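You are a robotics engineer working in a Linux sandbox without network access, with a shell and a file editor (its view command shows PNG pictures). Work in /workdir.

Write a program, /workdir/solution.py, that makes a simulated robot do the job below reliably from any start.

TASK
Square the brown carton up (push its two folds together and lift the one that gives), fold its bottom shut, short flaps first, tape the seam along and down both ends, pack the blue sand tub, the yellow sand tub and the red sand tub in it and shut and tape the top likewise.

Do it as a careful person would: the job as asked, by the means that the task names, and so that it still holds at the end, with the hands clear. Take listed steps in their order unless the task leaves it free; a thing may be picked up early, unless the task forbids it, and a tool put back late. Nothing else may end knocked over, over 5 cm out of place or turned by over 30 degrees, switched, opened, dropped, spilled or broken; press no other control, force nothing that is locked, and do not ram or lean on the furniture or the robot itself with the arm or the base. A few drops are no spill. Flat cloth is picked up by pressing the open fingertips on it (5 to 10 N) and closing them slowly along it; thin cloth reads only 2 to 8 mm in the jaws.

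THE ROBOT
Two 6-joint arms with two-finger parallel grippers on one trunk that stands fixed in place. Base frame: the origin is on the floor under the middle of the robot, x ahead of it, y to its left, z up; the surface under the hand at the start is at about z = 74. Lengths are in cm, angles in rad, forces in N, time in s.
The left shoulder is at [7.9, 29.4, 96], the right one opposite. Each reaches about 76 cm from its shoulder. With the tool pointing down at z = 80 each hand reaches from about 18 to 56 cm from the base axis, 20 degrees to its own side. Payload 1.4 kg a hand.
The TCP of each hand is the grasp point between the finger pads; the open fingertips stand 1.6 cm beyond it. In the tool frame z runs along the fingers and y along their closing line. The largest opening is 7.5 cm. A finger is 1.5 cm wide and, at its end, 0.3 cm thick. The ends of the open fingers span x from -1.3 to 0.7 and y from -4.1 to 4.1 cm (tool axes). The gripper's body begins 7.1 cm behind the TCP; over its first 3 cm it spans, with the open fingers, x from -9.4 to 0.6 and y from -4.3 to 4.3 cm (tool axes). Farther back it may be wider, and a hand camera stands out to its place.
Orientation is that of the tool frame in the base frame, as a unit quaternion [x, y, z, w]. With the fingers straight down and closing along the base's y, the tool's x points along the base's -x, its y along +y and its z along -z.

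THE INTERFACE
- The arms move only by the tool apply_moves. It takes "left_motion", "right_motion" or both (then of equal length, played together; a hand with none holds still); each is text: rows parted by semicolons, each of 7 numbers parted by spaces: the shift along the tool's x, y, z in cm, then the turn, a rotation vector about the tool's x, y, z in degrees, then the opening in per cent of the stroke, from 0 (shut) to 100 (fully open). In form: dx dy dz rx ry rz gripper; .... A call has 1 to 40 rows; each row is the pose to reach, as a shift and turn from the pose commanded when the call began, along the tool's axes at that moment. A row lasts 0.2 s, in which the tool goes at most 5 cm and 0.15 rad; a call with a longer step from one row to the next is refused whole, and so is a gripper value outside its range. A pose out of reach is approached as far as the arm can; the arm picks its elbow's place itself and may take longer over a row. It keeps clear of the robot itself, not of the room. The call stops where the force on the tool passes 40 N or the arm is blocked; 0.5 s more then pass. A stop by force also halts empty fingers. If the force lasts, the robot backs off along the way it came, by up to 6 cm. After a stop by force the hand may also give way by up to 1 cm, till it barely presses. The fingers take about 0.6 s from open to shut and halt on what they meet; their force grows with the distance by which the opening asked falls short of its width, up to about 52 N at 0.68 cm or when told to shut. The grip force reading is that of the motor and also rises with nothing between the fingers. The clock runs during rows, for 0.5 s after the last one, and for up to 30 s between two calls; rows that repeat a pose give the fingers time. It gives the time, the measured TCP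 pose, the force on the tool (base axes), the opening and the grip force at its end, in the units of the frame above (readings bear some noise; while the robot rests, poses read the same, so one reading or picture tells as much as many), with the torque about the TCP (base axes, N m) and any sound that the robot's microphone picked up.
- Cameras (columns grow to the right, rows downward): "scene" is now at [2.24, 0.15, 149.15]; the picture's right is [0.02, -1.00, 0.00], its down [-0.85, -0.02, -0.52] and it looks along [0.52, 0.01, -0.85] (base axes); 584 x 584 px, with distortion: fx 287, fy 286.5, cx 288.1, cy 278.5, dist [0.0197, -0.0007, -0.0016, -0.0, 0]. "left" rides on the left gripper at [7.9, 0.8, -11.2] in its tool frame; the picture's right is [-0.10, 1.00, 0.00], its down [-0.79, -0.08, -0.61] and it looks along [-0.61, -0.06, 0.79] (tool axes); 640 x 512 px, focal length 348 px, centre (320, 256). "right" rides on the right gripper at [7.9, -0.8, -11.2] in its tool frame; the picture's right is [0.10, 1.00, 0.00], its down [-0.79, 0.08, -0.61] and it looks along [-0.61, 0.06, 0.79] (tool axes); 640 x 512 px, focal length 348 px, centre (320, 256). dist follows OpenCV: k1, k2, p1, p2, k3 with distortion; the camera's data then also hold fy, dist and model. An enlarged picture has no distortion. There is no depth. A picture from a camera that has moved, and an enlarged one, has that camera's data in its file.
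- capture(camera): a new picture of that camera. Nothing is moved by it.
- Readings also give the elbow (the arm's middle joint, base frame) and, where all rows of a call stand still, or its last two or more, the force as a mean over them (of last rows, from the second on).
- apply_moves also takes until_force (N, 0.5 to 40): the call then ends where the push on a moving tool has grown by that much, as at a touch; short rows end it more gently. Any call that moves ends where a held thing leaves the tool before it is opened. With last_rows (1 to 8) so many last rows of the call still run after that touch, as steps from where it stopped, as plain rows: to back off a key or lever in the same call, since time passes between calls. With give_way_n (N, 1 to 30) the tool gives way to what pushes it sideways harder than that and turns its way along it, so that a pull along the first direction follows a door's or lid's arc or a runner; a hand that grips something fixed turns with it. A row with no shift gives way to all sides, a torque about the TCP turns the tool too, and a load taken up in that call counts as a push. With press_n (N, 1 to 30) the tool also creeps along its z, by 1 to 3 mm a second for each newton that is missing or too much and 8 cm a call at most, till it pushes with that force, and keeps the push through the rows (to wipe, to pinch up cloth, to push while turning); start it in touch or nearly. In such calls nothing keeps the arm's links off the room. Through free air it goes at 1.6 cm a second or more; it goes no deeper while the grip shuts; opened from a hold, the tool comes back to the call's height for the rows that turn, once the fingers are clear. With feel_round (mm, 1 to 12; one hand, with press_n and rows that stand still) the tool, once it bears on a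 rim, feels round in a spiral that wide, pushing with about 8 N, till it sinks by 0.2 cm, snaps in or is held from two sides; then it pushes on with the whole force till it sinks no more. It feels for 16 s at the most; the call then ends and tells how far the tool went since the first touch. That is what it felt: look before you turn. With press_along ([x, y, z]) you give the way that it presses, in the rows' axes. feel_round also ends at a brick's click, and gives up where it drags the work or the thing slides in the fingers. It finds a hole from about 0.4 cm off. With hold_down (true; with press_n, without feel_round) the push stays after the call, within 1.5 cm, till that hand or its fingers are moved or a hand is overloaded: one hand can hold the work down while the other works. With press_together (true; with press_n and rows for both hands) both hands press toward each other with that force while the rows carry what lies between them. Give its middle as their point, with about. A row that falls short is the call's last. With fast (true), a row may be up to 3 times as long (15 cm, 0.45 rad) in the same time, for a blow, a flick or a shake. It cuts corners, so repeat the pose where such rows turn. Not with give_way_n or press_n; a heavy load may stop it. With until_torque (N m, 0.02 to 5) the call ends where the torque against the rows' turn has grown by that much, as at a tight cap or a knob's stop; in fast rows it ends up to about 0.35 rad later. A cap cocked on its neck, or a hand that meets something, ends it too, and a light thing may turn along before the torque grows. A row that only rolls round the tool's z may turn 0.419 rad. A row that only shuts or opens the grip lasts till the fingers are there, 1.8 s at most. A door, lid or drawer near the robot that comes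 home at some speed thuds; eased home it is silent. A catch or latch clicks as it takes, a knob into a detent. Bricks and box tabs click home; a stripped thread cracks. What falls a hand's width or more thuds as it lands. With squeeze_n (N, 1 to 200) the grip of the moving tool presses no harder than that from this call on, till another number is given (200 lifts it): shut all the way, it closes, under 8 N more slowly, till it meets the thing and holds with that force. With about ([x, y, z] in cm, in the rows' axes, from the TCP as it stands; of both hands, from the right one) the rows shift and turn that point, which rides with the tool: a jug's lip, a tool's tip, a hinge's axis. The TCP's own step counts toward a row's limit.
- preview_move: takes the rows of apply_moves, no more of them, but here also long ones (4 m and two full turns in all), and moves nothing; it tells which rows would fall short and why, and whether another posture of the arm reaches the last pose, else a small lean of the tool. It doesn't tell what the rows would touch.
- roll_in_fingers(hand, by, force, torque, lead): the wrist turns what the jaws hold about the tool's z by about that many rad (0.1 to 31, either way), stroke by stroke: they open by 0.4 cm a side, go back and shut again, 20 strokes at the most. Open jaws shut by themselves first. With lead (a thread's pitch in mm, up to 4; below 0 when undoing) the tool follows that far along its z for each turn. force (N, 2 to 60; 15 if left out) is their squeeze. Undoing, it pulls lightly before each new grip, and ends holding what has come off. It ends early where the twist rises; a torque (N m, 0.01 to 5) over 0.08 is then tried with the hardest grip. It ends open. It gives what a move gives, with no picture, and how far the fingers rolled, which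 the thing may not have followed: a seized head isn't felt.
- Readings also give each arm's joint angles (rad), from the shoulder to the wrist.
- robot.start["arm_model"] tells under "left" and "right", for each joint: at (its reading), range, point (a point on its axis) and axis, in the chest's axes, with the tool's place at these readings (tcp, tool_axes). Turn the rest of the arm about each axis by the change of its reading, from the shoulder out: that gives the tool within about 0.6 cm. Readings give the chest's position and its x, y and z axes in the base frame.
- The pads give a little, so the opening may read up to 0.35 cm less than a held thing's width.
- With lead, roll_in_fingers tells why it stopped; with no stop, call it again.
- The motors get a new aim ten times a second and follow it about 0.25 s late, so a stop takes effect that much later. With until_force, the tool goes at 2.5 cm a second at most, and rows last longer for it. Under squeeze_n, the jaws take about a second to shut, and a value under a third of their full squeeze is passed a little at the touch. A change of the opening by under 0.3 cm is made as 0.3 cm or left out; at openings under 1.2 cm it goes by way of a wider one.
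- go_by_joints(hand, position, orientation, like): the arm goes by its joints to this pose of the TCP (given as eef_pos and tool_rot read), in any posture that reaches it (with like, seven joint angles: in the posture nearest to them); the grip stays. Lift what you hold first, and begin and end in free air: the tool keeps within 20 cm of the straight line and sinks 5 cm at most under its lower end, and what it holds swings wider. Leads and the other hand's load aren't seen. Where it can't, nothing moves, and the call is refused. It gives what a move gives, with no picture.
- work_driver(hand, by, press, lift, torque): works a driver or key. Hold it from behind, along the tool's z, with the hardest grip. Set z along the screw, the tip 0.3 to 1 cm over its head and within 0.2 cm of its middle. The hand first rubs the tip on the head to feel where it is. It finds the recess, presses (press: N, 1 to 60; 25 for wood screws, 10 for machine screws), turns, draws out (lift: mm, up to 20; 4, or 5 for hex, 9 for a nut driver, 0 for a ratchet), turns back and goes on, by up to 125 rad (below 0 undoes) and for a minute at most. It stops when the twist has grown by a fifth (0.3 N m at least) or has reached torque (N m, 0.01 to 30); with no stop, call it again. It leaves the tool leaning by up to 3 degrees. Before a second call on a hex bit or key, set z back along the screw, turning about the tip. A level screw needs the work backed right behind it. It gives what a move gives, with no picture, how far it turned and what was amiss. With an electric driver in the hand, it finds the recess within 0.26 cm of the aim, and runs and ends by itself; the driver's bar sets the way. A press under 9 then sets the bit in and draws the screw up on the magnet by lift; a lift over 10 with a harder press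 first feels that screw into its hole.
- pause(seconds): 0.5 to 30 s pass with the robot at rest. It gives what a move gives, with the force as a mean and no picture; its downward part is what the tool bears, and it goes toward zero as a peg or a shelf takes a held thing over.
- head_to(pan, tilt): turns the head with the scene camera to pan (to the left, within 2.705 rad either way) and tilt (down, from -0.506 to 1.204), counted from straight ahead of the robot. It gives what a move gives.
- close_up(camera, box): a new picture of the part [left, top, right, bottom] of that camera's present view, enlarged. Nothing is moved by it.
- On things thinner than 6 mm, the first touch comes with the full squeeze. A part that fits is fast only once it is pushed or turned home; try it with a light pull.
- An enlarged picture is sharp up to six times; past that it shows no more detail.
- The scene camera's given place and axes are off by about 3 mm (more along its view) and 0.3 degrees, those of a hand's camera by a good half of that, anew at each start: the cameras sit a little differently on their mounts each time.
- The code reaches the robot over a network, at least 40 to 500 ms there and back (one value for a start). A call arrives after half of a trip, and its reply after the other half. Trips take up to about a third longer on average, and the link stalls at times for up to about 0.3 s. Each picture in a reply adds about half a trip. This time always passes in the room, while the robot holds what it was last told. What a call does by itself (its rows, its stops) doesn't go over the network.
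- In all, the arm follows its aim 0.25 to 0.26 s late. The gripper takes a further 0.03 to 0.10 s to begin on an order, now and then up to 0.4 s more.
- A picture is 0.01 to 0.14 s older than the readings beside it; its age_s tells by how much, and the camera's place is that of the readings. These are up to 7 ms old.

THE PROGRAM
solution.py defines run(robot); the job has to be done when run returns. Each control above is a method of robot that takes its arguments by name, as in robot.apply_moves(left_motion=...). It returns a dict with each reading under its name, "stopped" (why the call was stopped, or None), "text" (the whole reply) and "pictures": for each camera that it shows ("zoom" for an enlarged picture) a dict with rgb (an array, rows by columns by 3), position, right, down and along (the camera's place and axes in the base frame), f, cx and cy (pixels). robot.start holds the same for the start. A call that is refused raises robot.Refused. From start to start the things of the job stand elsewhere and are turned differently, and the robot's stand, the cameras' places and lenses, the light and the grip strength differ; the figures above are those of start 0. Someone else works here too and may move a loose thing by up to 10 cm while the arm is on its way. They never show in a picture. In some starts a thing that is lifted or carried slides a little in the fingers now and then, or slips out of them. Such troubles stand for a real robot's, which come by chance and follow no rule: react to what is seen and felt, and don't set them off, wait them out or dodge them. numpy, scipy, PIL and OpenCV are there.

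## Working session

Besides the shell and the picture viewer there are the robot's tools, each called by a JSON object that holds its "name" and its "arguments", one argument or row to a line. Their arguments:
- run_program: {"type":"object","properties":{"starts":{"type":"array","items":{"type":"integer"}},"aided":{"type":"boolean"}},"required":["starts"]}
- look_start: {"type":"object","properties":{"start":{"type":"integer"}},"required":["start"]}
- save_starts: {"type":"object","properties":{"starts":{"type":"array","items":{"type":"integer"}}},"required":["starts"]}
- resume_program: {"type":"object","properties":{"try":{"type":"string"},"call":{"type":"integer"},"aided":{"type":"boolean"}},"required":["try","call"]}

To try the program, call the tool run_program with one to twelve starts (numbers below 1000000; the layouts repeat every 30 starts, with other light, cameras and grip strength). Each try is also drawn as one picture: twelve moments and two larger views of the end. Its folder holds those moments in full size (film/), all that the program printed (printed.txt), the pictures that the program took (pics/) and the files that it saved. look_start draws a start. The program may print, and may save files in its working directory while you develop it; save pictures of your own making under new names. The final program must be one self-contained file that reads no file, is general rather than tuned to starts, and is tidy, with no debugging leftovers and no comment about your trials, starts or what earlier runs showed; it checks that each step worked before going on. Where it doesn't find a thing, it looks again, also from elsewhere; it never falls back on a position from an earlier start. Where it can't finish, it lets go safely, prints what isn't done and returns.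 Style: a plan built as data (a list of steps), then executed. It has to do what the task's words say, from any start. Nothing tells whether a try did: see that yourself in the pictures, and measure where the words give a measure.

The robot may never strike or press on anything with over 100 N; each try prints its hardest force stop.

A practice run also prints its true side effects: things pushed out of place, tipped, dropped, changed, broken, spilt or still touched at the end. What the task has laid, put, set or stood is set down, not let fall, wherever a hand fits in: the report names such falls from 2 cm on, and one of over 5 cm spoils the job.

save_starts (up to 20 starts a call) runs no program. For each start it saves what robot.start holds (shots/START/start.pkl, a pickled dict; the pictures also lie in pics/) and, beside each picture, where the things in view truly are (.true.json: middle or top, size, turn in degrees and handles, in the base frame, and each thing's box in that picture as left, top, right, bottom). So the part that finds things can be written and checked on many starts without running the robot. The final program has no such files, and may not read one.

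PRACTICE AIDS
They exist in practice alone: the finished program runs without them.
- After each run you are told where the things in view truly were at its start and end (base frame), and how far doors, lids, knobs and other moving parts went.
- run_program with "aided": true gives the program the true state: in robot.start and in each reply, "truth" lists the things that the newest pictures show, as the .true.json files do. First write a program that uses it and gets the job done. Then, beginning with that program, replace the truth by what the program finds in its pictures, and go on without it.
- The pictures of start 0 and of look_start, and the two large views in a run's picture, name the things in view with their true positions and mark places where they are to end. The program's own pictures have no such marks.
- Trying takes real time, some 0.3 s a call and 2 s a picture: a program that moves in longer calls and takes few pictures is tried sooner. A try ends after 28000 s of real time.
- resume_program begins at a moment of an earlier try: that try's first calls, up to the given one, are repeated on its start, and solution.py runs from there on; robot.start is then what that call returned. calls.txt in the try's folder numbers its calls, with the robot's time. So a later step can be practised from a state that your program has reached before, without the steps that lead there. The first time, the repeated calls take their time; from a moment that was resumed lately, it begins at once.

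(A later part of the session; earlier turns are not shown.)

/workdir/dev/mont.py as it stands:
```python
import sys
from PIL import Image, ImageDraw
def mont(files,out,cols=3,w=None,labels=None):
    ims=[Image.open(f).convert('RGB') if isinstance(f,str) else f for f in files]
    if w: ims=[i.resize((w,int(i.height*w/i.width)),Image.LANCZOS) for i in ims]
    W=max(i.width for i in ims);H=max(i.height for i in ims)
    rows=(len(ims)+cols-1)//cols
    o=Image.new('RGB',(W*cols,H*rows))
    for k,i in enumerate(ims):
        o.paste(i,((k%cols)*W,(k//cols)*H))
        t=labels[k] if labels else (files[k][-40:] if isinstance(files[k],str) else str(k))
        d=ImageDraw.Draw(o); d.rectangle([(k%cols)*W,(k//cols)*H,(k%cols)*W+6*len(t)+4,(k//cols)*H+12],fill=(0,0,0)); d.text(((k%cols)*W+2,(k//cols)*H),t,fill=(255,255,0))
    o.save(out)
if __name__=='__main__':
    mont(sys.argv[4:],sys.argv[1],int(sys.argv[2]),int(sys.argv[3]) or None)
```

```bash
cd /workdir; cat src/f_plan.py; cat src/c_see.py
```

```text
# ---------------------------------------------------------------- the plan

Step = namedtuple('Step', 'name action check details back', defaults=(None, (), 0))
Step.__doc__ = 'Action and check take the job and the details; a step that fails is tried again from so many steps back.'
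ATTEMPTS = 4


def closing(end):
    return [
        Step('spread the long %s flaps' % end, spread, is_spread),
        Step('fold the short %s flaps' % end, fold_short_flaps, short_flaps_are_folded, back=1),
        Step('fold the near %s flap' % end, fold_long_flap, long_flap_is_folded, (NEAR,)),
        Step('fold the far %s flap' % end, fold_long_flap, long_flap_is_folded, (FAR,)),
        Step('lay the gun ready for the %s' % end, move_gun, gun_lies_at, ('gun_rest',)),
        Step('turn the carton for taping its %s' % end, swivel, is_turned, ('taping',)),
        Step('tape the %s' % end, tape, is_taped, back=2),
    ]


PLAN = [
    Step('find the things', survey),
    *[Step('calibrate the %s arm' % hand, calibrate, None, (hand,)) for hand in HANDS],
    Step('slide the flat carton into reach', slide_flat, flat_is_in_place),
    Step('square the carton', square, is_square, back=1),
    Step('stand the carton bottom up', stand, is_standing, (BOTTOM_UP,)),
    *closing('bottom'),
    Step('turn the carton back', swivel, is_turned, ('bench',)),
    Step('lay the carton down', lay_down, is_laid_down, back=1),
    Step('stand the carton upright', stand, is_standing, (UPRIGHT,)),
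    closing('top')[0],
    *[Step('pack the %s tub' % colour, pack, is_packed, (colour,)) for colour in COLOURS],
    *closing('top')[1:],
    Step('put the gun back', move_gun, gun_lies_at, ('gun_home',)),
]


def back_off(job, arm):
    """Stop pushing, let go of any flap and draw the hand out of the work."""
    def go(*ways):
        job.rig.move(**{arm.name: list(ways)}, step=1.3)

    def clearance():
        return min(block.gap(arm.balls(arm.q)).min() for block in job.rig.blocks.values())

    if arm.width < 1.2:
        arm.release()
    away = Z if arm.put_back else unit(0.8 * Z - arm.aim[1][:, 2])
    if 0.05 < arm.width < 0.7:
        away = -arm.aim[1][:, 2]
        go(Way(arm.at(), None, 40, NO_PUSH), Way(), Way(), Way())
    elif arm.last_push.any():
        go(Way(arm.at(), force=NO_PUSH), Way(arm.at() - 0.35 * arm.last_push))
    elif not arm.put_back and arm.grip < 1 < arm.width:
        go(Way(grip=100), Way(), Way(), Way())
    for _ in range(8):
        if clearance() > (0.5 if arm.put_back else 2):
            break
        go(Way(arm.goal() + 2.5 * away))


def recover(job):
    """Draw both hands back, set down what they hold and park them, as far as each of these can be done."""
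    if job.box:
        job.expect(flaps=(*np.minimum(job.flaps[:LEFT], 50), *job.flaps[LEFT:]))
    arms = job.rig.arms.values()
    moves = [partial(back_off, job, arm) for arm in arms]
    moves += [move for arm in arms for move in (lambda arm=arm: arm.put_back and arm.put_back(), partial(park, job, arm.name))]
    for move in moves:
        try:
            move()
        except Trouble as trouble:
            print('While recovering:', trouble)
            log('   RECOVER', trouble)  #DEV


def attempt(job, step):
    """Do a step and check it. A step that was cut short may have had its effect all the same."""
    done = True
    job.rig.left.slack = job.rig.right.slack = SLACK
    try:
        step.action(job, *step.details)
    except Trouble as trouble:
        print('Trouble with "%s": %s.' % (step.name, trouble))
        dev_trouble(trouble)  #DEV
        recover(job)
        done = False
    try:
        return step.check(job, *step.details) if step.check else done
    except Trouble as trouble:
        print('Cannot check "%s": %s.' % (step.name, trouble))
        dev_trouble(trouble)  #DEV
        return False


def run(robot):
    job = Job(robot)
    failures = [0] * len(PLAN)
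    k = 0
    k = resume(job)  #DEV
    while k < len(PLAN):
        log('==', k, PLAN[k].name)  #DEV
        if attempt(job, PLAN[k]):
            if mark(job, k): return  #DEV
            k += 1
            continue
        failures[k] += 1
        log('FAILED', k, PLAN[k].name)  #DEV
        if DEV_ONCE and sum(failures) >= DEV_ONCE: return  #DEV
        if failures[k] == ATTEMPTS:
            recover(job)
            print('Not done: %s.' % '; '.join(step.name for step in PLAN[k:]))
            return
        k -= PLAN[k].back
    print('The carton is packed and taped.')


# ---------------------------------------------------------------- seeing

def cuboid(centre, half, axes=np.eye(3)):
    return centre + np.array(list(product((-1, 1), repeat=3))) * half @ axes


def cylinder(centre, radius, height):
    return np.array([centre + radius * toward(a) + z * Z for a in range(0, 360, 15) for z in (-height / 2, height / 2)])


def paint(canvas, pixels):
    cv2.fillConvexPoly(canvas, cv2.convexHull(np.round(pixels * 16).astype(np.int32)), 255, cv2.LINE_8, 4)


def paint_balls(canvas, view, balls, corner=(0, 0)):
    balls = balls[(balls[:, :3] - view.p) @ view.R[2] > 10]
    for pixel, radius in zip(view.pixel(balls[:, :3]) - corner, balls[:, 3] * view.scale(balls[:, :3])):
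        cv2.circle(canvas, (int(pixel[0]), int(pixel[1])), int(radius), 255, -1)


def silhouette(view, parts, balls=()):
    canvas = np.zeros(view.rgb.shape[:2], np.uint8)
    for part in parts:
        paint(canvas, view.pixel(part))
    for some in balls:
        paint_balls(canvas, view, some)
    return canvas


def log_colour(view):
    return np.log(cv2.GaussianBlur(view.rgb.astype(np.float32), (0, 0), 0.8) + 4)


def table_colour(view):
    """The table is the coolest colour in front of the robot; all others are judged against it, whatever the light."""
    samples = view.sample(log_colour(view), np.array([[(x, y, TABLE) for x in range(42, 66, 2) for y in range(-45, 25, 2)]]))[0]
    return np.median(samples[np.argsort(samples[:, 0] - samples[:, 2])[:len(samples) * 3 // 10]], 0)


class Colours:
    """What each pixel of a picture seems to show."""

    def __init__(self, view, table):
        r, g, b = np.moveaxis(log_colour(view) - table, 2, 0)
        self.light = (r + g) / 2
        self.red = r - g > 0.85
        self.reddish = self.red | (r - g > 0.4) & (g - b < 0.6 * (r - g))
        self.yellowish = (g - b > 0.55) & (r - g < 0.48 * (g - b))
        self.yellow = self.yellowish & (r - g < 0.34 * (g - b))
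        self.blue = b - g > 0.4
        self.bluish = b - g > 0.15
        self.brown = (r - b > 0.42) & ~self.red & ~self.yellowish
        self.orange = self.brown & (r - b > 1.05) & (r - g > 0.4) & (self.light > -0.9)
        self.table = (np.abs(r - b) < 0.3) & (self.light > -0.35)
        self.dark = (r - b < 0.42) & (self.light < -0.35)

    def lid(self, colour):
        """Cardboard in deep shade is as red as a lid, but much darker."""
        return dict(blue=self.blue, yellow=self.yellow, red=self.red & (self.light > -1.1))[colour]

    def tub(self, colour):
        return dict(blue=self.bluish, yellow=self.yellowish, red=self.reddish)[colour]


def evidence_within(view, evidence, parts):
    """Evidence is 1 where a thing seems to be, -1 where it is not, and 0 where that cannot be told."""
    inside = silhouette(view, parts)
    return cv2.mean(evidence, inside)[0] * cv2.countNonZero(inside)


def outline_misfit(view, evidence, parts):
    return 1 - evidence_within(view, evidence, parts) / (np.maximum(evidence, 0).sum() + 1)


def fit_outline(view, evidence, shape, guesses, steps, penalty=lambda x: 0):
    """The values for which the convex parts of shape(values) cover most of the evidence, and the share that does not fit."""
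    total = np.maximum(evidence, 0).sum() + 1

    def misfit(x):
        return 1 - evidence_within(view, evidence, shape(x)) / total + penalty(x)

    def descend(x, size, rounds):
        options = dict(initial_simplex=np.vstack([x, x + size * np.diag(steps)]), maxfev=rounds * len(x), xatol=0.03, fatol=1e-4)
        return minimize(misfit, x, method='Nelder-Mead', options=options)

    best = min((descend(x, 1.5, 25) for x in sorted(guesses, key=misfit)[:3]), key=lambda fit: fit.fun)
    for size in (-1, 0.4):
        best = descend(best.x, size, 45)
    return best.x, best.fun


def evidence_of(mask, hidden):
    return np.where(hidden, 0, np.where(mask, 1, -1)).astype(np.float32)


def plan_view(view, image, z, x_range, y_range, cell=0.25):
    """An image laid out on a level plane, and the place of each of its cells."""
    x, y = np.meshgrid(np.arange(*x_range, cell), np.arange(*y_range, cell), indexing='ij')
    places = np.stack([x, y, np.full_like(x, z)], -1)
    return view.sample(image.astype(np.float32), places), places


def largest_patch(mask, least=1):
    labels, count = ndimage.label(ndimage.binary_opening(mask, iterations=least))
    if not count:
        raise Trouble('nothing of the colour sought is in view')
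    return labels == 1 + np.bincount(labels.ravel())[1:].argmax()


# The carton's stances, and the angle between its long and short walls in each.
FLAT, LYING, LYING_TAPED, BOTTOM_UP, UPRIGHT = 'flat', 'lying', 'lying with its bottom shut', 'bottom up', 'upright'
SKEWS = {FLAT: 2, LYING: 90, LYING_TAPED: 90, BOTTOM_UP: 90, UPRIGHT: 90}
NEAR, FAR, LEFT, RIGHT = range(4)


def carton_axes(stance, x, y, yaw, skew):
    """The carton's middle, and the directions of its long walls, of its short walls and toward its working end."""
    s, n = toward(yaw), toward(yaw - 90)
    if stance in (BOTTOM_UP, UPRIGHT):
        return vec(x, y, TABLE + HALF_HEIGHT + (FLAP + 0.1 if stance == BOTTOM_UP else BOARD)), s, sin(skew) * n - cos(skew) * s, Z
    across = sin(skew) * Z - cos(skew) * s
    return vec(x, y, TABLE + BOARD) + HALF_WIDTH * across, s, across, -n


def carton_flaps(middle, s, across, up, angles):
    """The corners of the near, far, left and right flap at one end: two at the crease, then two at the free edge."""
    over, beside = unit(across - s * (across @ s)), unit(s - across * (across @ s))
    long = [(side * HALF_WIDTH * across, -side * over, 10.7 * s, HALF_HEIGHT) for side in (-1, 1)]
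    short = [(side * HALF_LENGTH * s, -side * beside, 7.2 * across, HALF_HEIGHT - BOARD) for side in (1, -1)]
    flaps = []
    for (wall, inward, half, height), angle in zip(long + short, angles):
        crease = middle + wall - BOARD / 2 * inward + height * up
        edge = crease + FLAP * (cos(angle) * up + sin(angle) * inward)
        flaps.append(np.array([crease - half, crease + half, edge + half, edge - half]))
    return flaps


def carton_shape(stance, values):
    """Values: x, y, yaw, the angle between long and short walls, and the angles of the four flaps at the working end."""
    middle, s, across, up = carton_axes(stance, *values[:4])
    walls = cuboid(middle, (END, SIDE, HALF_HEIGHT), np.array([s, across, up])) if stance != FLAT else \
        cuboid(middle, (HALF_LENGTH + HALF_WIDTH, 0.55, HALF_HEIGHT), np.array([s, Z, up]))
    parts = [walls] + carton_flaps(middle, s, across, up, values[4:])
    if stance in (FLAT, LYING, BOTTOM_UP):
        parts += carton_flaps(middle, s, across, -up, (0, 0, 0, 0))
    return parts


def in_sight(eye, points, sheets):
    """Which points no sheet hides; a sheet is a parallelogram."""
    free = np.ones(len(points), bool)
    for a, b, _, d in sheets:
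        normal = np.cross(b - a, d - a)
        share = (a - eye) @ normal / ((points - eye) @ normal + 1e-9)
        place = (eye + share[:, None] * (points - eye) - a) @ np.linalg.pinv(np.array([b - a, d - a]))
        free &= (share > 0.995) | (np.abs(place - 0.5).max(1) > 0.5)
    return free


def flap_angles(view, light, evidence, stance, values, which):
    """The angles at which the flaps' free edges lie best on edges in the picture."""
    slope = np.dstack([cv2.Sobel(light, cv2.CV_32F, *order) for order in ((1, 0), (0, 1))]) * (evidence != 0)[..., None]
    axes = carton_axes(stance, *values[:4])
    walls = [np.array([a, b, b - 10 * axes[3], a - 10 * axes[3]]) for a, b, _, _ in carton_flaps(*axes, values[4:])]
    along = np.linspace(0.1, 0.97, 24)[:, None]

    def merit(angles, k):
        flaps = carton_flaps(*axes, angles)
        a, b, c, d = flaps.pop(k)
        total = 0
        for begin, end in ((a, d), (b, c), (d, c)):
            points = begin + along * (end - begin)
            way = unit(np.diff(view.pixel([begin, end]), axis=0)[0])
            aside = np.cross(unit(end - begin), unit(begin - view.p))
            band = points + np.array([-0.15, 0, 0.15])[:, None, None] * unit(aside)
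            strength = np.minimum(np.abs(view.sample(slope, band) @ (-way[1], way[0])).max(0) / 0.3, 1)
            astray = view.sample(evidence, band).max(0) < -0.9
            total += np.mean((strength - 0.35 - 2 * astray) * in_sight(view.p, points, walls + flaps))
        return total + evidence_within(view, evidence, carton_shape(stance, np.r_[values[:4], angles])) / view.scale(axes[0]) ** 2 / 15

    angles = np.array(values[4:], float)
    for k in which + which[:-1]:
        options = np.tile(angles, (32, 1))
        options[:, k] = np.linspace(-32, 92, 32)
        angles = max(options, key=partial(merit, k=k))
    return angles


def tub_shape(lid, axes=np.eye(3)):
    """A tub's lid and its body, turned about its middle to these axes."""
    parts = cylinder((TUB_HEIGHT / 2 - 0.45) * Z, TUB_RADIUS, 0.9), cylinder(vec(0, 0, 0), TUB_RADIUS - 0.15, TUB_HEIGHT)
    return [lid - TUB_HEIGHT / 2 * Z + part @ axes.T for part in parts]


def gun_shape(hub, axes):
    """The roll and the handle of a gun with these axes (columns: toward its head, to its left, up)."""
    return [hub + part @ axes.T for part in (cylinder(vec(0, 0, 0.1), 5.33, 5), cuboid(vec(-12.3, -2.6, 0), (6.6, 1.1, 1.05)))]


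def head_shape(hub, axes):
    """The roll, and the tape that runs from it round the roller."""
    strand = np.vstack([cylinder(ROLLER, ROLLER_RADIUS, 4.8), cuboid(vec(4.5, 0.5, 0), (0.1, 0.1, 2.4))])
    return [gun_shape(hub, axes)[0], hub + strand @ axes.T]
```

```bash
cd /workdir; cat src/a_base.py
```

```text
"""Erect a flat carton, tape its bottom, pack three sand tubs, and tape its top.

Lengths are in cm, forces in N, and angles in degrees except for joint angles.
"""
import math
from collections import namedtuple
from functools import partial
from itertools import product, takewhile

import cv2
import numpy as np
from scipy import ndimage
from scipy.optimize import least_squares, minimize
from scipy.spatial.transform import Rotation

X, Y, Z = np.eye(3)
HANDS = ('left', 'right')
TABLE = 74.0
STROKE = 7.5


class Trouble(Exception):
    """A step could not be done, or did not have its effect."""


# ---------------------------------------------------------------- geometry

def vec(*values):
    return np.array(values, float)


def norm(v):
    return float(np.linalg.norm(v))


def unit(v):
    return np.asarray(v, float) / norm(v)


def cos(deg):
    return math.cos(math.radians(deg))


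def sin(deg):
    return math.sin(math.radians(deg))


def toward(deg):
    return vec(cos(deg), sin(deg), 0)


def heading(v):
    return math.degrees(math.atan2(v[1], v[0]))


def wrap(deg, period=360):
    return (deg + period / 2) % period - period / 2


def level(p, z):
    return vec(p[0], p[1], z)


def turn(axis, deg):
    return Rotation.from_rotvec(unit(axis) * math.radians(deg)).as_matrix()


def rotvec(R):
    return Rotation.from_matrix(R).as_rotvec()


def blend(R0, R1, t):
    return R0 @ Rotation.from_rotvec(t * rotvec(R0.T @ R1)).as_matrix()


def frame(z, y):
    """Tool axes with the fingers along z, closing as nearly as can be along y."""
    z = unit(z)
    y = unit(y - z * np.dot(y, z))
    return np.column_stack([np.cross(y, z), y, z])


def lean(azimuth, tilt=0.0, roll=0.0):
    """Tool axes with the fingers tilted from straight down toward an azimuth."""
    return turn(Z, azimuth) @ turn(Y, -tilt) @ np.diag([-1.0, 1.0, -1.0]) @ turn(Z, roll)


class Block(namedtuple('Block', 'centre yaw half')):
    """An upright box that the arms keep clear of when they travel."""

    def gap(self, balls):
        d = np.abs((balls[:, :3] - self.centre) @ turn(Z, self.yaw)) - self.half
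        return np.linalg.norm(np.maximum(d, 0), axis=1) + np.minimum(d.max(1), 0) - balls[:, 3]


def ball_gap(a, b):
    return (np.linalg.norm(a[:, None, :3] - b[None, :, :3], axis=2) - a[:, None, 3] - b[None, :, 3]).min()


# ---------------------------------------------------------------- arms

TCP = vec(0, 0, 0)
TIP, TIP_EDGE = vec(-0.3, 0, 1.6), vec(0.7, 0, 1.6)
WRIST = vec(-4.4, 0, -16.6)
STRAIGHT_ELBOW = 0.3
YIELD = 0.15
SLACK, SLACK_PER_NEWTON = 5.2, 0.36
JOINT_STIFFNESS = vec(80, 80, 80, 10, 10, 10)
FINGER_BALLS = np.array([[-0.3, 0, 0.5, 1.1], [-1.2, 0, -2, 1.6], [-2.8, 0, -5, 2.4]])
HAND_BALLS = np.array([[x, y, -8.8, 2.6] for x in (-7.2, -4.4, -1.6) for y in (-2.6, 2.6)]
                      + [[-4.4, 0, -12.5, 3.4], [*WRIST, 3.6], [2, 0, -12.5, 1.2], [5, 0, -12.5, 1.2], [8.2, 0, -12, 1.9]])

ROOMY = vec(0.2, 0.2, 0.55, 0.2, 0.2, 0.2)
UPPER_ARM = 7
BODY = Block(vec(0, 0, 75), 0, vec(14, 36, 22)), Block(vec(0, 0, 125), 0, vec(9, 9, 30))

Way = namedtuple('Way', 'p R grip force', defaults=(None, None, None, None))
Way.__doc__ = 'Where the working point goes, the tool axes, the opening (%) and the push; None keeps what it was.'
NO_PUSH = vec(0, 0, 0)


class Arm:
    """One arm: its kinematics, the error of its readings, and what it has been told."""

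    def __init__(self, name, model, chest):
        self.name = name
        self.used = [i for i, axis in enumerate(model['axis']) if norm(axis) > 0.5]
        self.q0 = np.array(model['at'])[self.used]
        self.low, self.high = np.array(model['range'])[self.used].T
        self.low[2] = STRAIGHT_ELBOW
        self.points = np.array(model['point'])[self.used] + chest
        self.axes = np.array([unit(model['axis'][i]) for i in self.used])
        self.skews = [np.cross(np.eye(3), axis) for axis in self.axes]
        self.p0 = np.array(model['tcp']) + chest
        self.R0 = Rotation.from_matrix(np.array(model['tool_axes']).T).as_matrix()
        self.dq, self.dp = np.zeros(6), np.zeros(3)
        self.point = TIP
        self.release()
        self.q = self.width = self.command = self.aim = self.grip = self.camera = None
        self.force = self.last_push = NO_PUSH
        self.adrift, self.slack = False, SLACK

    def take(self, weight, weight_at, balls, put_back):
        """Note what the hand now holds, and how that can be set down safely."""
        self.weight, self.weight_at, self.held, self.put_back = weight, weight_at, balls, put_back

    def release(self):
        self.take(0.0, TCP, np.zeros((0, 4)), None)

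    def chain(self, q):
        """The tool's pose, and each joint's point and axis, as the robot reckons them."""
        R, shift, points, axes = np.eye(3), np.zeros(3), [], []
        for K, axis, p, d in zip(self.skews, self.axes, self.points, q - self.q0):
            points.append(R @ p + shift)
            axes.append(R @ axis)
            step = np.eye(3) + math.sin(d) * K + (1 - math.cos(d)) * K @ K
            shift = shift + R @ (p - step @ p)
            R = R @ step
        return R @ self.p0 + shift, R @ self.R0, np.array(points), np.array(axes)

    def fk(self, q):
        p, R = self.chain(q + self.dq)[:2]
        return p + self.dp, R

    def ik(self, p, R, q, true=True):
        """Joint angles for a TCP pose, and their margin to the limits (below 0: out of reach)."""
        dq, dp = (self.dq, self.dp) if true else (0, 0)
        for _ in range(40):
            p1, R1, points, axes = self.chain(q + dq)
            error = np.r_[(p - dp - p1) / 20, rotvec(R @ R1.T)]
            if np.abs(error).max() < 1e-4:
                break
            J = np.vstack([np.cross(axes, p1 - points).T / 20, axes.T])
            step = np.linalg.solve(J.T @ J + 1e-4 * np.eye(6), J.T @ error)
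            q = np.clip(q + step * min(1, 0.4 / np.abs(step).max()), self.low, self.high)
        miss = np.abs(error).max()
        return q, (min((q - self.low).min(), (self.high - q).min()) if miss < 3e-3 else -miss)

    def solve(self, p, R):
        wrist = p + R @ WRIST - self.points[0]
        swing = self.axes[0][2] * math.atan2(wrist[1], wrist[0])
        seeds = [self.q] + [vec(swing, *rest, 1.57, roll) for roll in (0, -1.5, 1.5)
                            for rest in ((0.5, 1.6, 0.5), (0.3, 2.2, -0.8))]
        best = None
        for seed in seeds:
            best = max(filter(None, (best, self.ik(p, R, seed))), key=lambda found: found[1])
            if best[1] > 0:
                break
        return best

    def closest(self, p, R, q):
        """Joint angles for a TCP pose. Near the joints' limits the working point keeps its place, and the tool turns a little."""
        q, margin = self.ik(p, R, q)
        low, high = self.low + (0.03, 0.03, 0.12, 0.03, 0.03, 0.03), self.high - 0.03
        if margin > 0 and (low < q).all() and (q < high).all():
            return q

        def misses(q):
            p1, R1 = self.fk(q)
            return np.r_[p1 - p + (R1 - R) @ self.point, 5 * rotvec(R1 @ R.T)]

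        fit = least_squares(misses, np.clip(q, low + 1e-6, high - 1e-6), bounds=(low, high))
        dev_closest(self, p, fit)  #DEV
        if norm(fit.fun) > 1.25:
            raise Trouble('the %s hand cannot reach its place' % self.name)
        return fit.x

    def ease(self, ways):
        """How well all these ways are within reach: the least margin to a joint's limit, as far as that matters."""
        return min(0.2, *(self.solve(way.p - way.R @ self.point, way.R)[1] for way in ways))

    def sag(self, q, force):
        """How far the soft joints yield while the tool carries its load and pushes with this force."""
        p, R, points, axes = self.chain(q + self.dq)
        torque = np.cross(p + R @ self.point - points, -force) + np.cross(p + R @ self.weight_at - points, -self.weight * Z)
        return (torque * axes).sum(1) / 100 / JOINT_STIFFNESS

    def command_for(self, q, force):
        """The pose to command for a push. A hand that lags too far behind counts as blocked, so the push may be lessened."""
        place = self.fk(q)[0]
        for share in np.linspace(1, 0.3, 15):
            p, R = self.chain(np.clip(q - self.sag(q, share * force), self.low + 0.01, self.high - 0.01))[:2]
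            if norm(p - place) < self.slack + SLACK_PER_NEWTON * norm(share * force + self.weight * Z):
                break
        DEV.setdefault('share', {})[self.name] = share if force.any() else 1  #DEV
        return p, R

    def balls(self, q, grip=None):
        """Spheres (x, y, z, radius) that cover the arm and what it holds."""
        p, R, points, axes = self.chain(q + self.dq)
        spread = vec(0, (self.grip if grip is None else grip) / 200 * STROKE, 0, 0)
        tool = np.vstack([FINGER_BALLS + spread, FINGER_BALLS - spread, HAND_BALLS, self.held])
        wrist, along = p + R @ WRIST, unit(points[3] - points[2])
        across = np.cross(axes[2], along)
        knee = points[2] + 6 * along + 5.5 * across * np.sign(across[2])
        parts = [np.c_[p + tool[:, :3] @ R.T, tool[:, 3]],
                 [[*(wrist + 6.3 * unit(points[4] - wrist)), 3.7], [*points[2], 6], [*(wrist + points[3]) / 2, 3.8]],
                 np.c_[np.linspace(knee, points[3], 7), np.full(7, 3.9)],
                 np.c_[np.linspace(points[1], points[2], UPPER_ARM), np.full(UPPER_ARM, 3.9)]]
        return np.vstack(parts) + np.r_[self.dp, 0]

    def reckon_aim(self):
        """Work out from the command where the hand has been sent."""
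        q = self.ik(*self.command, self.q, true=False)[0]
        self.aim = self.fk(q + self.sag(q, self.force))

    def settle(self):
        """At the start and after a stop, the arm is commanded to where it stood, which is about where it stands."""
        self.command, self.force, self.adrift = self.command_for(self.q, NO_PUSH), NO_PUSH, True
        self.reckon_aim()

    def at(self):
        """Where the working point is."""
        p, R = self.fk(self.q)
        return p + R @ self.point

    def goal(self):
        """Where the working point has been sent."""
        return self.aim[0] + self.aim[1] @ self.point

    def way(self):
        """The waypoint to which the hand has been sent."""
        return Way(self.goal(), self.aim[1], self.grip, self.force)


# ---------------------------------------------------------------- pictures

class View:
    """A picture with its camera."""

    def __init__(self, picture):
        self.rgb = np.asarray(picture['rgb'])
        self.p = np.array(picture['position'], float)
        self.R = np.array([picture['right'], picture['down'], picture['along']], float)
        self.K = np.array([[picture['f'], 0, picture['cx']], [0, picture.get('fy', picture['f']), picture['cy']], [0, 0, 1]], float)
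        self.dist = np.array(picture.get('dist', np.zeros(5)), float)

    def pixel(self, points):
        c = (np.asarray(points, float) - self.p) @ self.R.T
        depth = np.maximum(c[..., 2], 0.5)
        x, y = c[..., 0] / depth, c[..., 1] / depth
        if self.dist.any():
            k1, k2, p1, p2, k3 = self.dist
            r2 = x * x + y * y
            gain = 1 + r2 * (k1 + r2 * (k2 + r2 * k3))
            x, y = x * gain + 2 * p1 * x * y + p2 * (r2 + 2 * x * x), y * gain + p1 * (r2 + 2 * y * y) + 2 * p2 * x * y
        return np.stack([self.K[0, 0] * x + self.K[0, 2], self.K[1, 1] * y + self.K[1, 2]], -1)

    def ray(self, pixels):
        pixels = np.asarray(pixels, float)
        flat = cv2.undistortPoints(pixels.reshape(-1, 1, 2), self.K, self.dist).reshape(-1, 2)
        return (np.c_[flat, np.ones(len(flat))] @ self.R).reshape(pixels.shape[:-1] + (3,))

    def on_level(self, pixels, z):
        d = self.ray(pixels)
        return self.p + d * ((z - self.p[2]) / d[..., 2])[..., None]

    def sample(self, image, points):
        """An image's values where a grid of points is seen."""
        pixels = self.pixel(points).astype(np.float32)
        return cv2.remap(image, pixels[..., 0], pixels[..., 1], cv2.INTER_LINEAR)

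    def scale(self, point):
        """Pixels per cm at a point."""
        return self.K[0, 0] / np.maximum((np.asarray(point) - self.p) @ self.R[2], 1)


# ---------------------------------------------------------------- the robot

class Rig:
    """Moves the arms in true coordinates, with pushes, and takes pictures."""

    def __init__(self, robot):
        self.robot = robot
        start = robot.start
        start = dev_start(start)  #DEV
        chest = np.array(start['chest position'], float)
        self.arms = {hand: Arm(hand, start['arm_model'][hand], chest) for hand in HANDS}
        self.left, self.right = self.arms.values()
        self.blocks = {}
        self.scene = self.head = None
        self.sounds = ''
        self.read(start)
        for arm in self.arms.values():
            arm.grip = min(100.0, arm.width / STROKE * 100)
            arm.settle()
            view, (p, R) = View(start['pictures'][arm.name]), arm.command
            arm.camera = (view.p - p) @ R, view.R @ R

    def read(self, reply):
        dev_read(self, reply)  #DEV
        self.sounds += ''.join(line for line in reply.get('text', '').split('\n') if line.startswith('heard:'))
        for hand, arm in self.arms.items():
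            if hand + '_eef_pos' in reply:
                pose = np.array(reply[hand + '_eef_pos'], float), Rotation.from_quat(reply[hand + '_tool_rot']).as_matrix()
                arm.q = arm.ik(*pose, np.array(reply[hand + '_joint angles'])[arm.used], true=False)[0]
                arm.width = reply[hand + '_width']
        return reply

    def heard(self):
        sounds, self.sounds = self.sounds, ''
        return sounds

    def move(self, left=None, right=None, step=3.0, swing=0.11, hold=0, restarts=2):
        """Take one or both hands through waypoints, by so many cm and rad a row at most."""
        ways = {self.arms[hand]: [w] if isinstance(w, Way) else w for hand, w in zip(HANDS, (left, right)) if w is not None}
        last = {arm: arm.way() for arm in ways}
        rows = {arm: [] for arm in ways}
        for k in range(max(map(len, ways.values()))):
            ahead = {arm: Way(*(old if new is None else new for old, new in zip(last[arm], w[min(k, len(w) - 1)])))
                     for arm, w in ways.items()}
            count = max(self.row_count(arm, last[arm], ahead[arm], step, swing) for arm in ways)
            for arm in ways:
                a, b = last[arm], ahead[arm]
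                rows[arm] += [Way(a.p + (b.p - a.p) * t, blend(a.R, b.R, t), b.grip, a.force + (b.force - a.force) * t)
                              for t in np.arange(1, count + 1) / count]
            last = ahead
        self.play({arm: r + r[-1:] * hold for arm, r in rows.items()}, restarts)

    def follow(self, only=1, **ways):
        """Take hands through waypoints, making up at each for how far the soft arms fell short (only along some axes)."""
        extras = {hand: np.zeros(3) for hand in ways}
        DEV['quiet'] = 1  #DEV
        for row in zip(*ways.values()):
            self.move(step=1, **{hand: way._replace(p=way.p + extras[hand]) for hand, way in zip(ways, row)})
            dev_follow(self, ways, row, extras)  #DEV
            for hand, way in zip(ways, row):
                extra = extras[hand] + 0.8 * only * (way.p - self.arms[hand].at())
                extras[hand] = extra / max(1, norm(extra) / 3)
        DEV['quiet'] = 0  #DEV

    def feel(self, arm, place):
        """From just above a surface, lower a hand by a slowly growing push, and return the height at which it bears."""
        for _ in range(5):
            self.move(**{arm.name: [Way(place, force=-push * Z) for push in np.linspace(0, 7, 11)]}, step=0.6)
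            sunk, place = (place - arm.at())[2], arm.at()
            if sunk < 0.5:
                return place[2] + YIELD
        raise Trouble('there is nothing under the %s hand' % arm.name)

    @staticmethod
    def row_count(arm, a, b, step, swing):
        push = norm(b.force - a.force)
        shift = max(norm(b.p - a.p) / step, norm(b.p - a.p - (b.R - a.R) @ arm.point) / 3.5)
        return max(1, math.ceil(max(shift + push / 2, norm(rotvec(a.R.T @ b.R)) / swing + push / 4) - 1e-6))

    @staticmethod
    def commands(arm, rows):
        """Each row with the pose that has to be commanded for it."""
        q, out = arm.q, []
        for row in rows:
            q = arm.closest(row.p - row.R @ arm.point, row.R, q)
            dev_row(arm, q, min((q - arm.low).min(), (arm.high - q).min()))  #DEV
            out.append((row, arm.command_for(q, row.force)))
        return out

    @staticmethod
    def divided(plans):
        """Split any row whose command is too far from the one before it."""
        out = {arm: [(None, arm.command)] for arm in plans}
        for rows in zip(*plans.values()):
            jumps = [(arm, row, *out[arm][-1][1], *command) for arm, (row, command) in zip(plans, rows)]
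            count = 1 + int(max(max(norm(p - p0) / 4.9, norm(rotvec(R0.T @ R)) / 0.147) for _, _, p0, R0, p, R in jumps))
            for arm, row, p0, R0, p, R in jumps:
                out[arm] += [(row, (p0 + (p - p0) * t, blend(R0, R, t))) for t in np.arange(1, count + 1) / count]
        return {arm: plan[1:] for arm, plan in out.items()}

    def send(self, plans):
        """Make one call of these rows."""
        motion = {}
        for arm, plan in plans.items():
            p0, R0 = arm.command
            motion[arm.name + '_motion'] = ';'.join(
                ' '.join('%.3f' % v for v in (*(R0.T @ (p - p0)), *np.degrees(rotvec(R0.T @ R)), row.grip))
                for row, (p, R) in plan)
        try:
            reply = self.read(self.robot.apply_moves(**motion))
        except self.robot.Refused as refusal:
            raise Trouble('a move was refused: %s' % refusal) from None
        for arm, plan in plans.items():
            row, arm.command = plan[-1]
            arm.aim, arm.grip, arm.force = (row.p - row.R @ arm.point, row.R), row.grip, row.force
            arm.last_push = row.force
        dev_moved(self, plans, reply)  #DEV
        return reply

    def play(self, rows, restarts):
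        """Run through the rows. Where a hand counts as blocked though it is in its place, it goes on with a lighter push."""
        plans = self.divided({arm: self.commands(arm, ways) for arm, ways in rows.items()})
        count = max(map(len, plans.values()))
        for first in range(0, count, 40):
            reply = self.send({arm: plan[first:first + 40] for arm, plan in plans.items()})
            if reply['stopped'] or 'out of reach' in reply['text']:
                break
        else:
            return
        last = min(first + 40, count) - 1
        rest = {hand: [row for row, _ in plans[arm][last:]] if arm in plans else arm.way() for hand, arm in self.arms.items()}
        astray = max(norm(arm.at() - arm.goal()) - 0.35 * norm(arm.force) for arm in plans)
        for arm in self.arms.values() if reply['stopped'] else plans:
            arm.settle()
        if not ('blocked' in (reply['stopped'] or '') and restarts and astray < 3):
            raise Trouble('a move was stopped: %s' % (reply['stopped'] or 'out of reach'))
        for arm in plans:
            arm.slack = max(arm.slack - 0.6, SLACK - 1.2)
        self.move(**rest, step=1.5, restarts=restarts - 1)

    def clearance(self, arm, q, other, grip=None):
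        balls = arm.balls(q, grip)
        return min(ball_gap(balls, other) - 1, *(block.gap(balls).min() for block in self.blocks.values()),
                   *(block.gap(balls[:-UPPER_ARM]).min() for block in BODY))

    def route(self, arm, end, grip):
        """Joint waypoints from where the arm is to the end, clear of the blocks and of the robot itself."""
        start = arm.closest(*arm.aim, arm.q)
        other = next(a.balls(a.q) for a in self.arms.values() if a is not arm)
        ends = [(arm.fk(q)[0], self.clearance(arm, q, other, grip)) for q in (start, end)]

        def steps(a, b):
            return list(np.linspace(a, b, 2 + int(np.abs((b - a) * (3, 3, 2.5, 1.5, 1.2, 1)).max() / 0.16))[1:])

        def is_clear(q):
            p = arm.fk(q)[0]
            need = min([3.5] + [gap - 0.4 + 0.3 * max(0, norm(p - at) - 2) for at, gap in ends])
            return self.clearance(arm, q, other, grip) > need

        def grow(paths, target):
            path = min(paths, key=lambda path: norm(path[-1] - target))
            whole = steps(path[-1], target)
            free = list(takewhile(is_clear, whole))
            paths.append(path + free)
            return len(free) == len(whole)

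        chance = np.random.default_rng(0)
        trees = [[start]], [[end]]
        for k in range(500):
            if grow(trees[k % 2], trees[1 - k % 2][-1][-1]):
                break
            bend = chance.normal(0, min(0.2 + k / 100, 0.8), 6) * (0.7, 1, 1, 1, 0.7, 0.3)
            grow(trees[k % 2], np.clip(start + chance.uniform() * (end - start) + bend, arm.low + 0.2, arm.high - ROOMY))
        else:
            log('NO WAY', np.round(start, 2), np.round(end, 2), [(f1(p), round(g, 1)) for p, g in ends])  #DEV
            raise Trouble('there is no free way for the %s hand' % arm.name)
        path = trees[0][-1] + trees[1][-1][-2::-1]
        for _ in range(40 if k else 0):
            i, j = sorted(chance.integers(len(path), size=2))
            cut = steps(path[i], path[j])
            if len(cut) < j - i and all(map(is_clear, cut)):
                path[i + 1:j + 1] = cut
        return path

    def travel(self, arm, way):
        """Take one hand through free air to a waypoint."""
        p = way.p - way.R @ arm.point
        end = arm.closest(p, way.R, arm.solve(p, way.R)[0])
        grip = arm.grip if way.grip is None else way.grip
        poses = [arm.fk(q) for q in self.route(arm, end, grip)]
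        self.move(**{arm.name: [Way(p + R @ arm.point, R, grip, NO_PUSH) for p, R in poses]}, step=4.2, swing=0.135)
        if arm.adrift:
            self.renew_command(arm)

    def renew_command(self, arm):
        """Rows only shift the last command. A move by joints sets it outright, so that it is known exactly again."""
        p, R = arm.command
        try:
            reply = self.robot.go_by_joints(hand=arm.name, position=p.tolist(), orientation=Rotation.from_matrix(R).as_quat().tolist(),
                                            like=np.insert(arm.q, 2, 0).tolist())
        except self.robot.Refused:
            log('   RENEW refused')  #DEV
            return
        arm.adrift = bool(self.read(reply)['stopped'])
        log('   RENEW', arm.name, f1(arm.at() - arm.goal()), reply['stopped'] or '')  #DEV

    def wait(self, seconds):
        self.read(self.robot.pause(seconds=seconds))

    def look(self, camera='scene'):
        view = View(self.read(self.robot.capture(camera=camera))['pictures'][camera])
        if camera == 'scene':
            self.scene = view
        else:
            arm = self.arms[camera]
            p, R = arm.fk(arm.q)
            view.p, view.R = p + R @ arm.camera[0], arm.camera[1] @ R.T
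        return view

    def face(self, pan, tilt):
        if self.head != (pan, tilt):
            self.head = pan, tilt
            self.read(self.robot.head_to(pan=pan, tilt=tilt))
            self.look()

    def zoom(self, point, radius):
        """An enlarged picture of the scene within so many cm of a point."""
        height, width = self.scene.rgb.shape[:2]
        half = min(radius * self.scene.scale(point), min(height, width) / 2 - 1)
        u, v = np.clip(self.scene.pixel(point), half, (width - half, height - half))
        reply = self.robot.close_up(camera='scene', box=[int(u - half), int(v - half), int(u + half), int(v + half)])
        return View(self.read(reply)['pictures']['zoom'])
```

```bash
cd /workdir; D=runs/104_start137/pics; ./py - <<'P'
from PIL import Image
import glob
D='/workdir/runs/104_start137/pics/'
fs=sorted(glob.glob(D+'*.png'))
print([f.split('/')[-1] for f in fs if int(f.split('/')[-1][:3])>275][:40])
P
./py dev/mont.py tmp/m.png 3 500 $D/273_zoom.png $D/276_zoom.png $D/281_zoom.png $D/287_zoom.png $D/289_zoom.png $D/290_scene.png
```

```text
['276_zoom.png', '280_scene.png', '281_zoom.png', '286_scene.png', '287_zoom.png', '288_scene.png', '289_zoom.png', '290_scene.png', '291_zoom.png', '293_right.png', '298_zoom.png', '301_scene.png', '302_zoom.png', '310_scene.png', '311_zoom.png', '312_zoom.png', '313_scene.png', '314_zoom.png', '315_scene.png', '317_scene.png', '318_scene.png', '320_scene.png', '321_scene.png', '323_scene.png', '324_scene.png', '326_scene.png', '327_scene.png', '329_scene.png', '330_scene.png', '332_scene.png', '333_scene.png', '335_scene.png', '336_scene.png', '338_scene.png', '339_scene.png', '341_scene.png', '342_scene.png', '344_scene.png', '345_scene.png', '347_scene.png']
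```

```bash
cd /workdir; D=runs/104_start137/pics; ./py - <<'P'
from PIL import Image
D='/workdir/runs/104_start137/pics/'
im=Image.open(D+'315_scene.png'); print(im.size)
a=im.crop((340,180,520,320)).resize((900,700),Image.LANCZOS); a.save('/workdir/tmp/a.png')
im=Image.open(D+'317_scene.png')
a=im.crop((260,200,440,340)).resize((900,700),Image.LANCZOS); a.save('/workdir/tmp/b.png')
P
./py dev/mont.py tmp/m.png 3 600 $D/298_zoom.png $D/302_zoom.png $D/311_zoom.png $D/314_zoom.png tmp/a.png tmp/b.png
```

```text
(584, 584)
```

View /workdir/tmp/m.png

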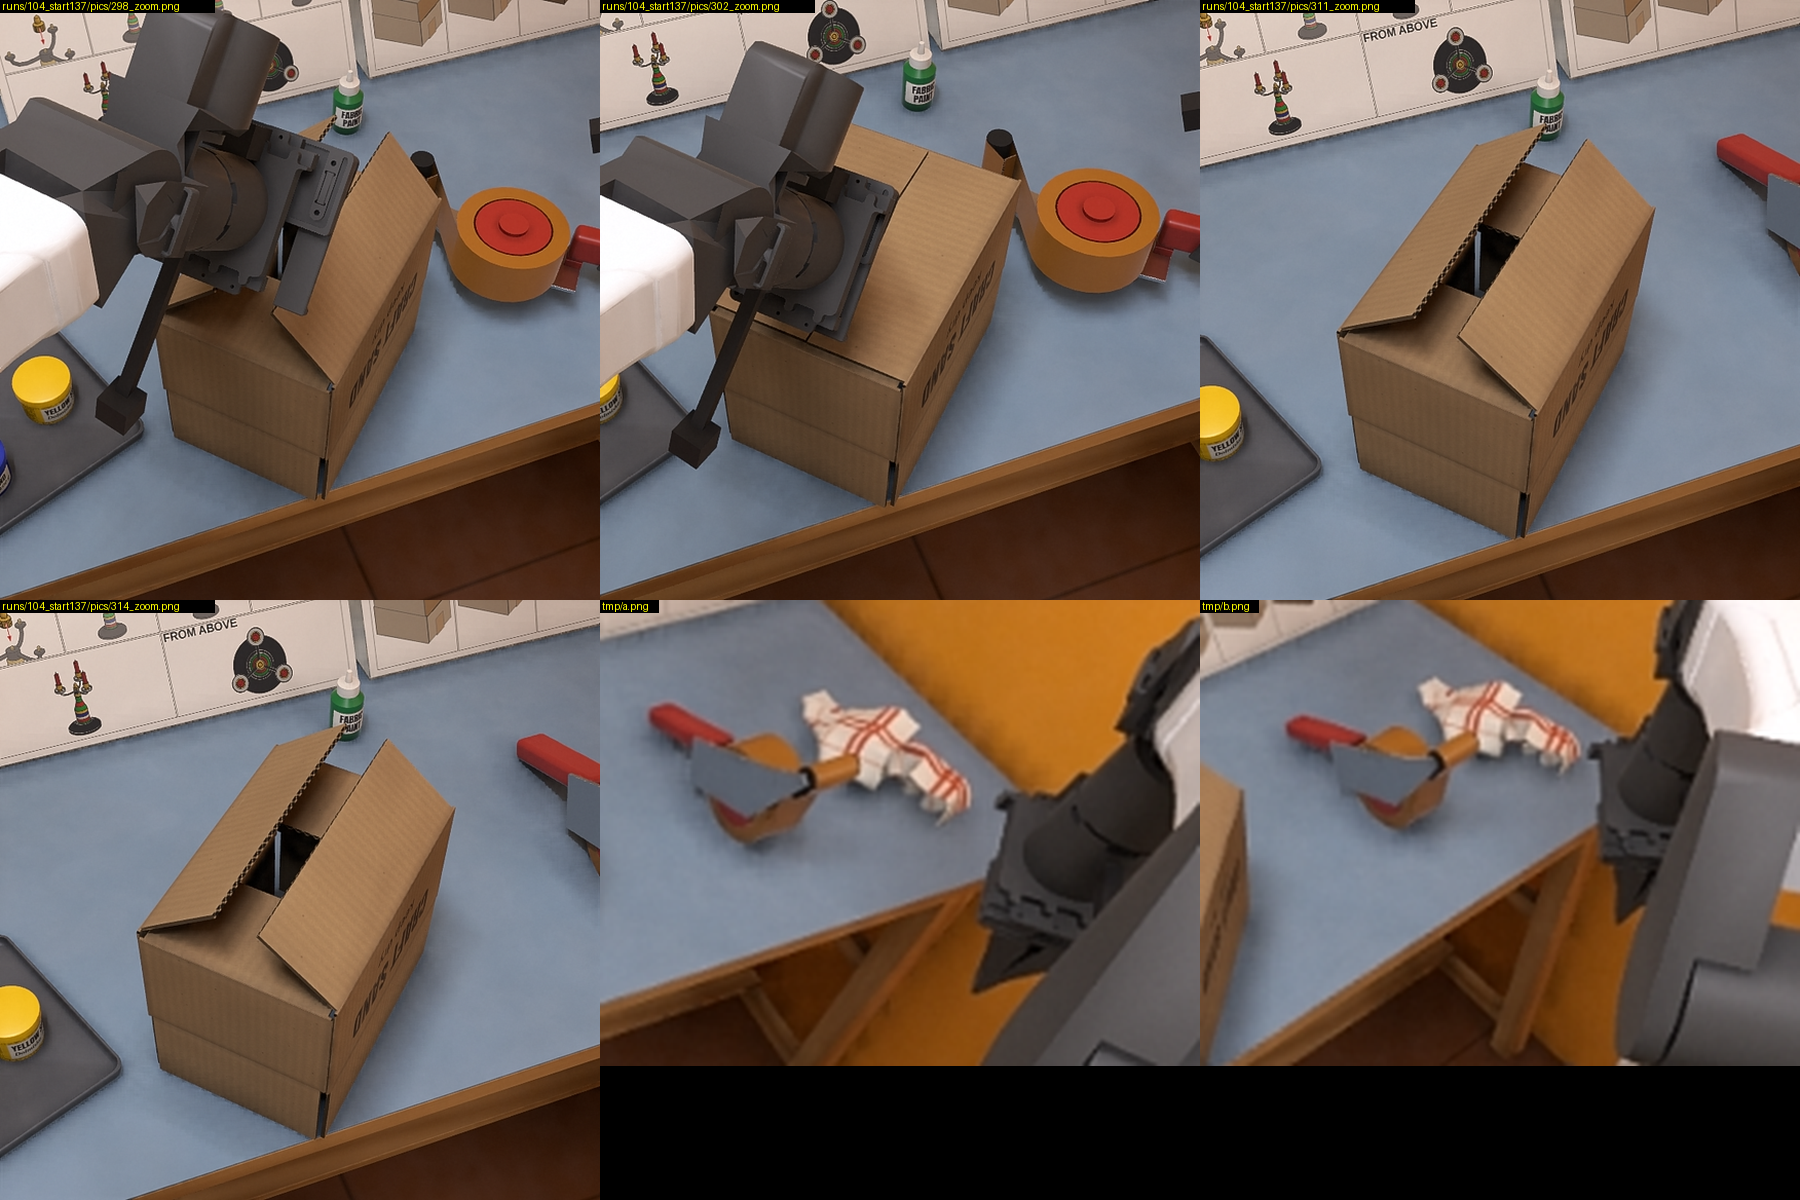

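```bash
cd /workdir; grep -H "held thing left" runs/*/printed.txt | grep -i "Trouble" | cut -c1-170 | awk -F'/' '{print}' | sed 's/a move was stopped: //; s/printed.txt://; s/runs\///' | grep -v "pack the" | head -60; echo; grep -H "held thing left" runs/*/printed.txt | grep -c "pack the"; ls runs | wc -l
```

```text
090_start11/Trouble with "tape the top": stopped in row 8 (right hand): the held thing left the tool; the commanded pose is now the m
095_start26/Trouble with "tape the bottom": stopped in row 9 (right hand): the held thing left the tool; the commanded pose is now th
096_start28/Trouble with "tape the bottom": stopped in row 1 (right hand): the held thing left the tool; the commanded pose is now th
096_start41/Trouble with "lay the gun ready for the bottom": stopped in row 5 (right hand): the held thing left the tool; the command
096_start53/Trouble with "tape the bottom": stopped in row 1 (right hand): the held thing left the tool; the commanded pose is now th
103_start123/Trouble with "tape the bottom": stopped in row 6 (right hand): the held thing left the tool; the commanded pose is now t
103_start123/Trouble with "put the gun back": stopped in row 1 (right hand): the held thing left the tool; the commanded pose is now 
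104_start137/Trouble with "tape the bottom": stopped in row 26 (right hand): the held thing left the tool; the commanded pose is now 
104_start139/Trouble with "tape the top": stopped in row 1 (right hand): the held thing left the tool; the commanded pose is now the 

9
229
```

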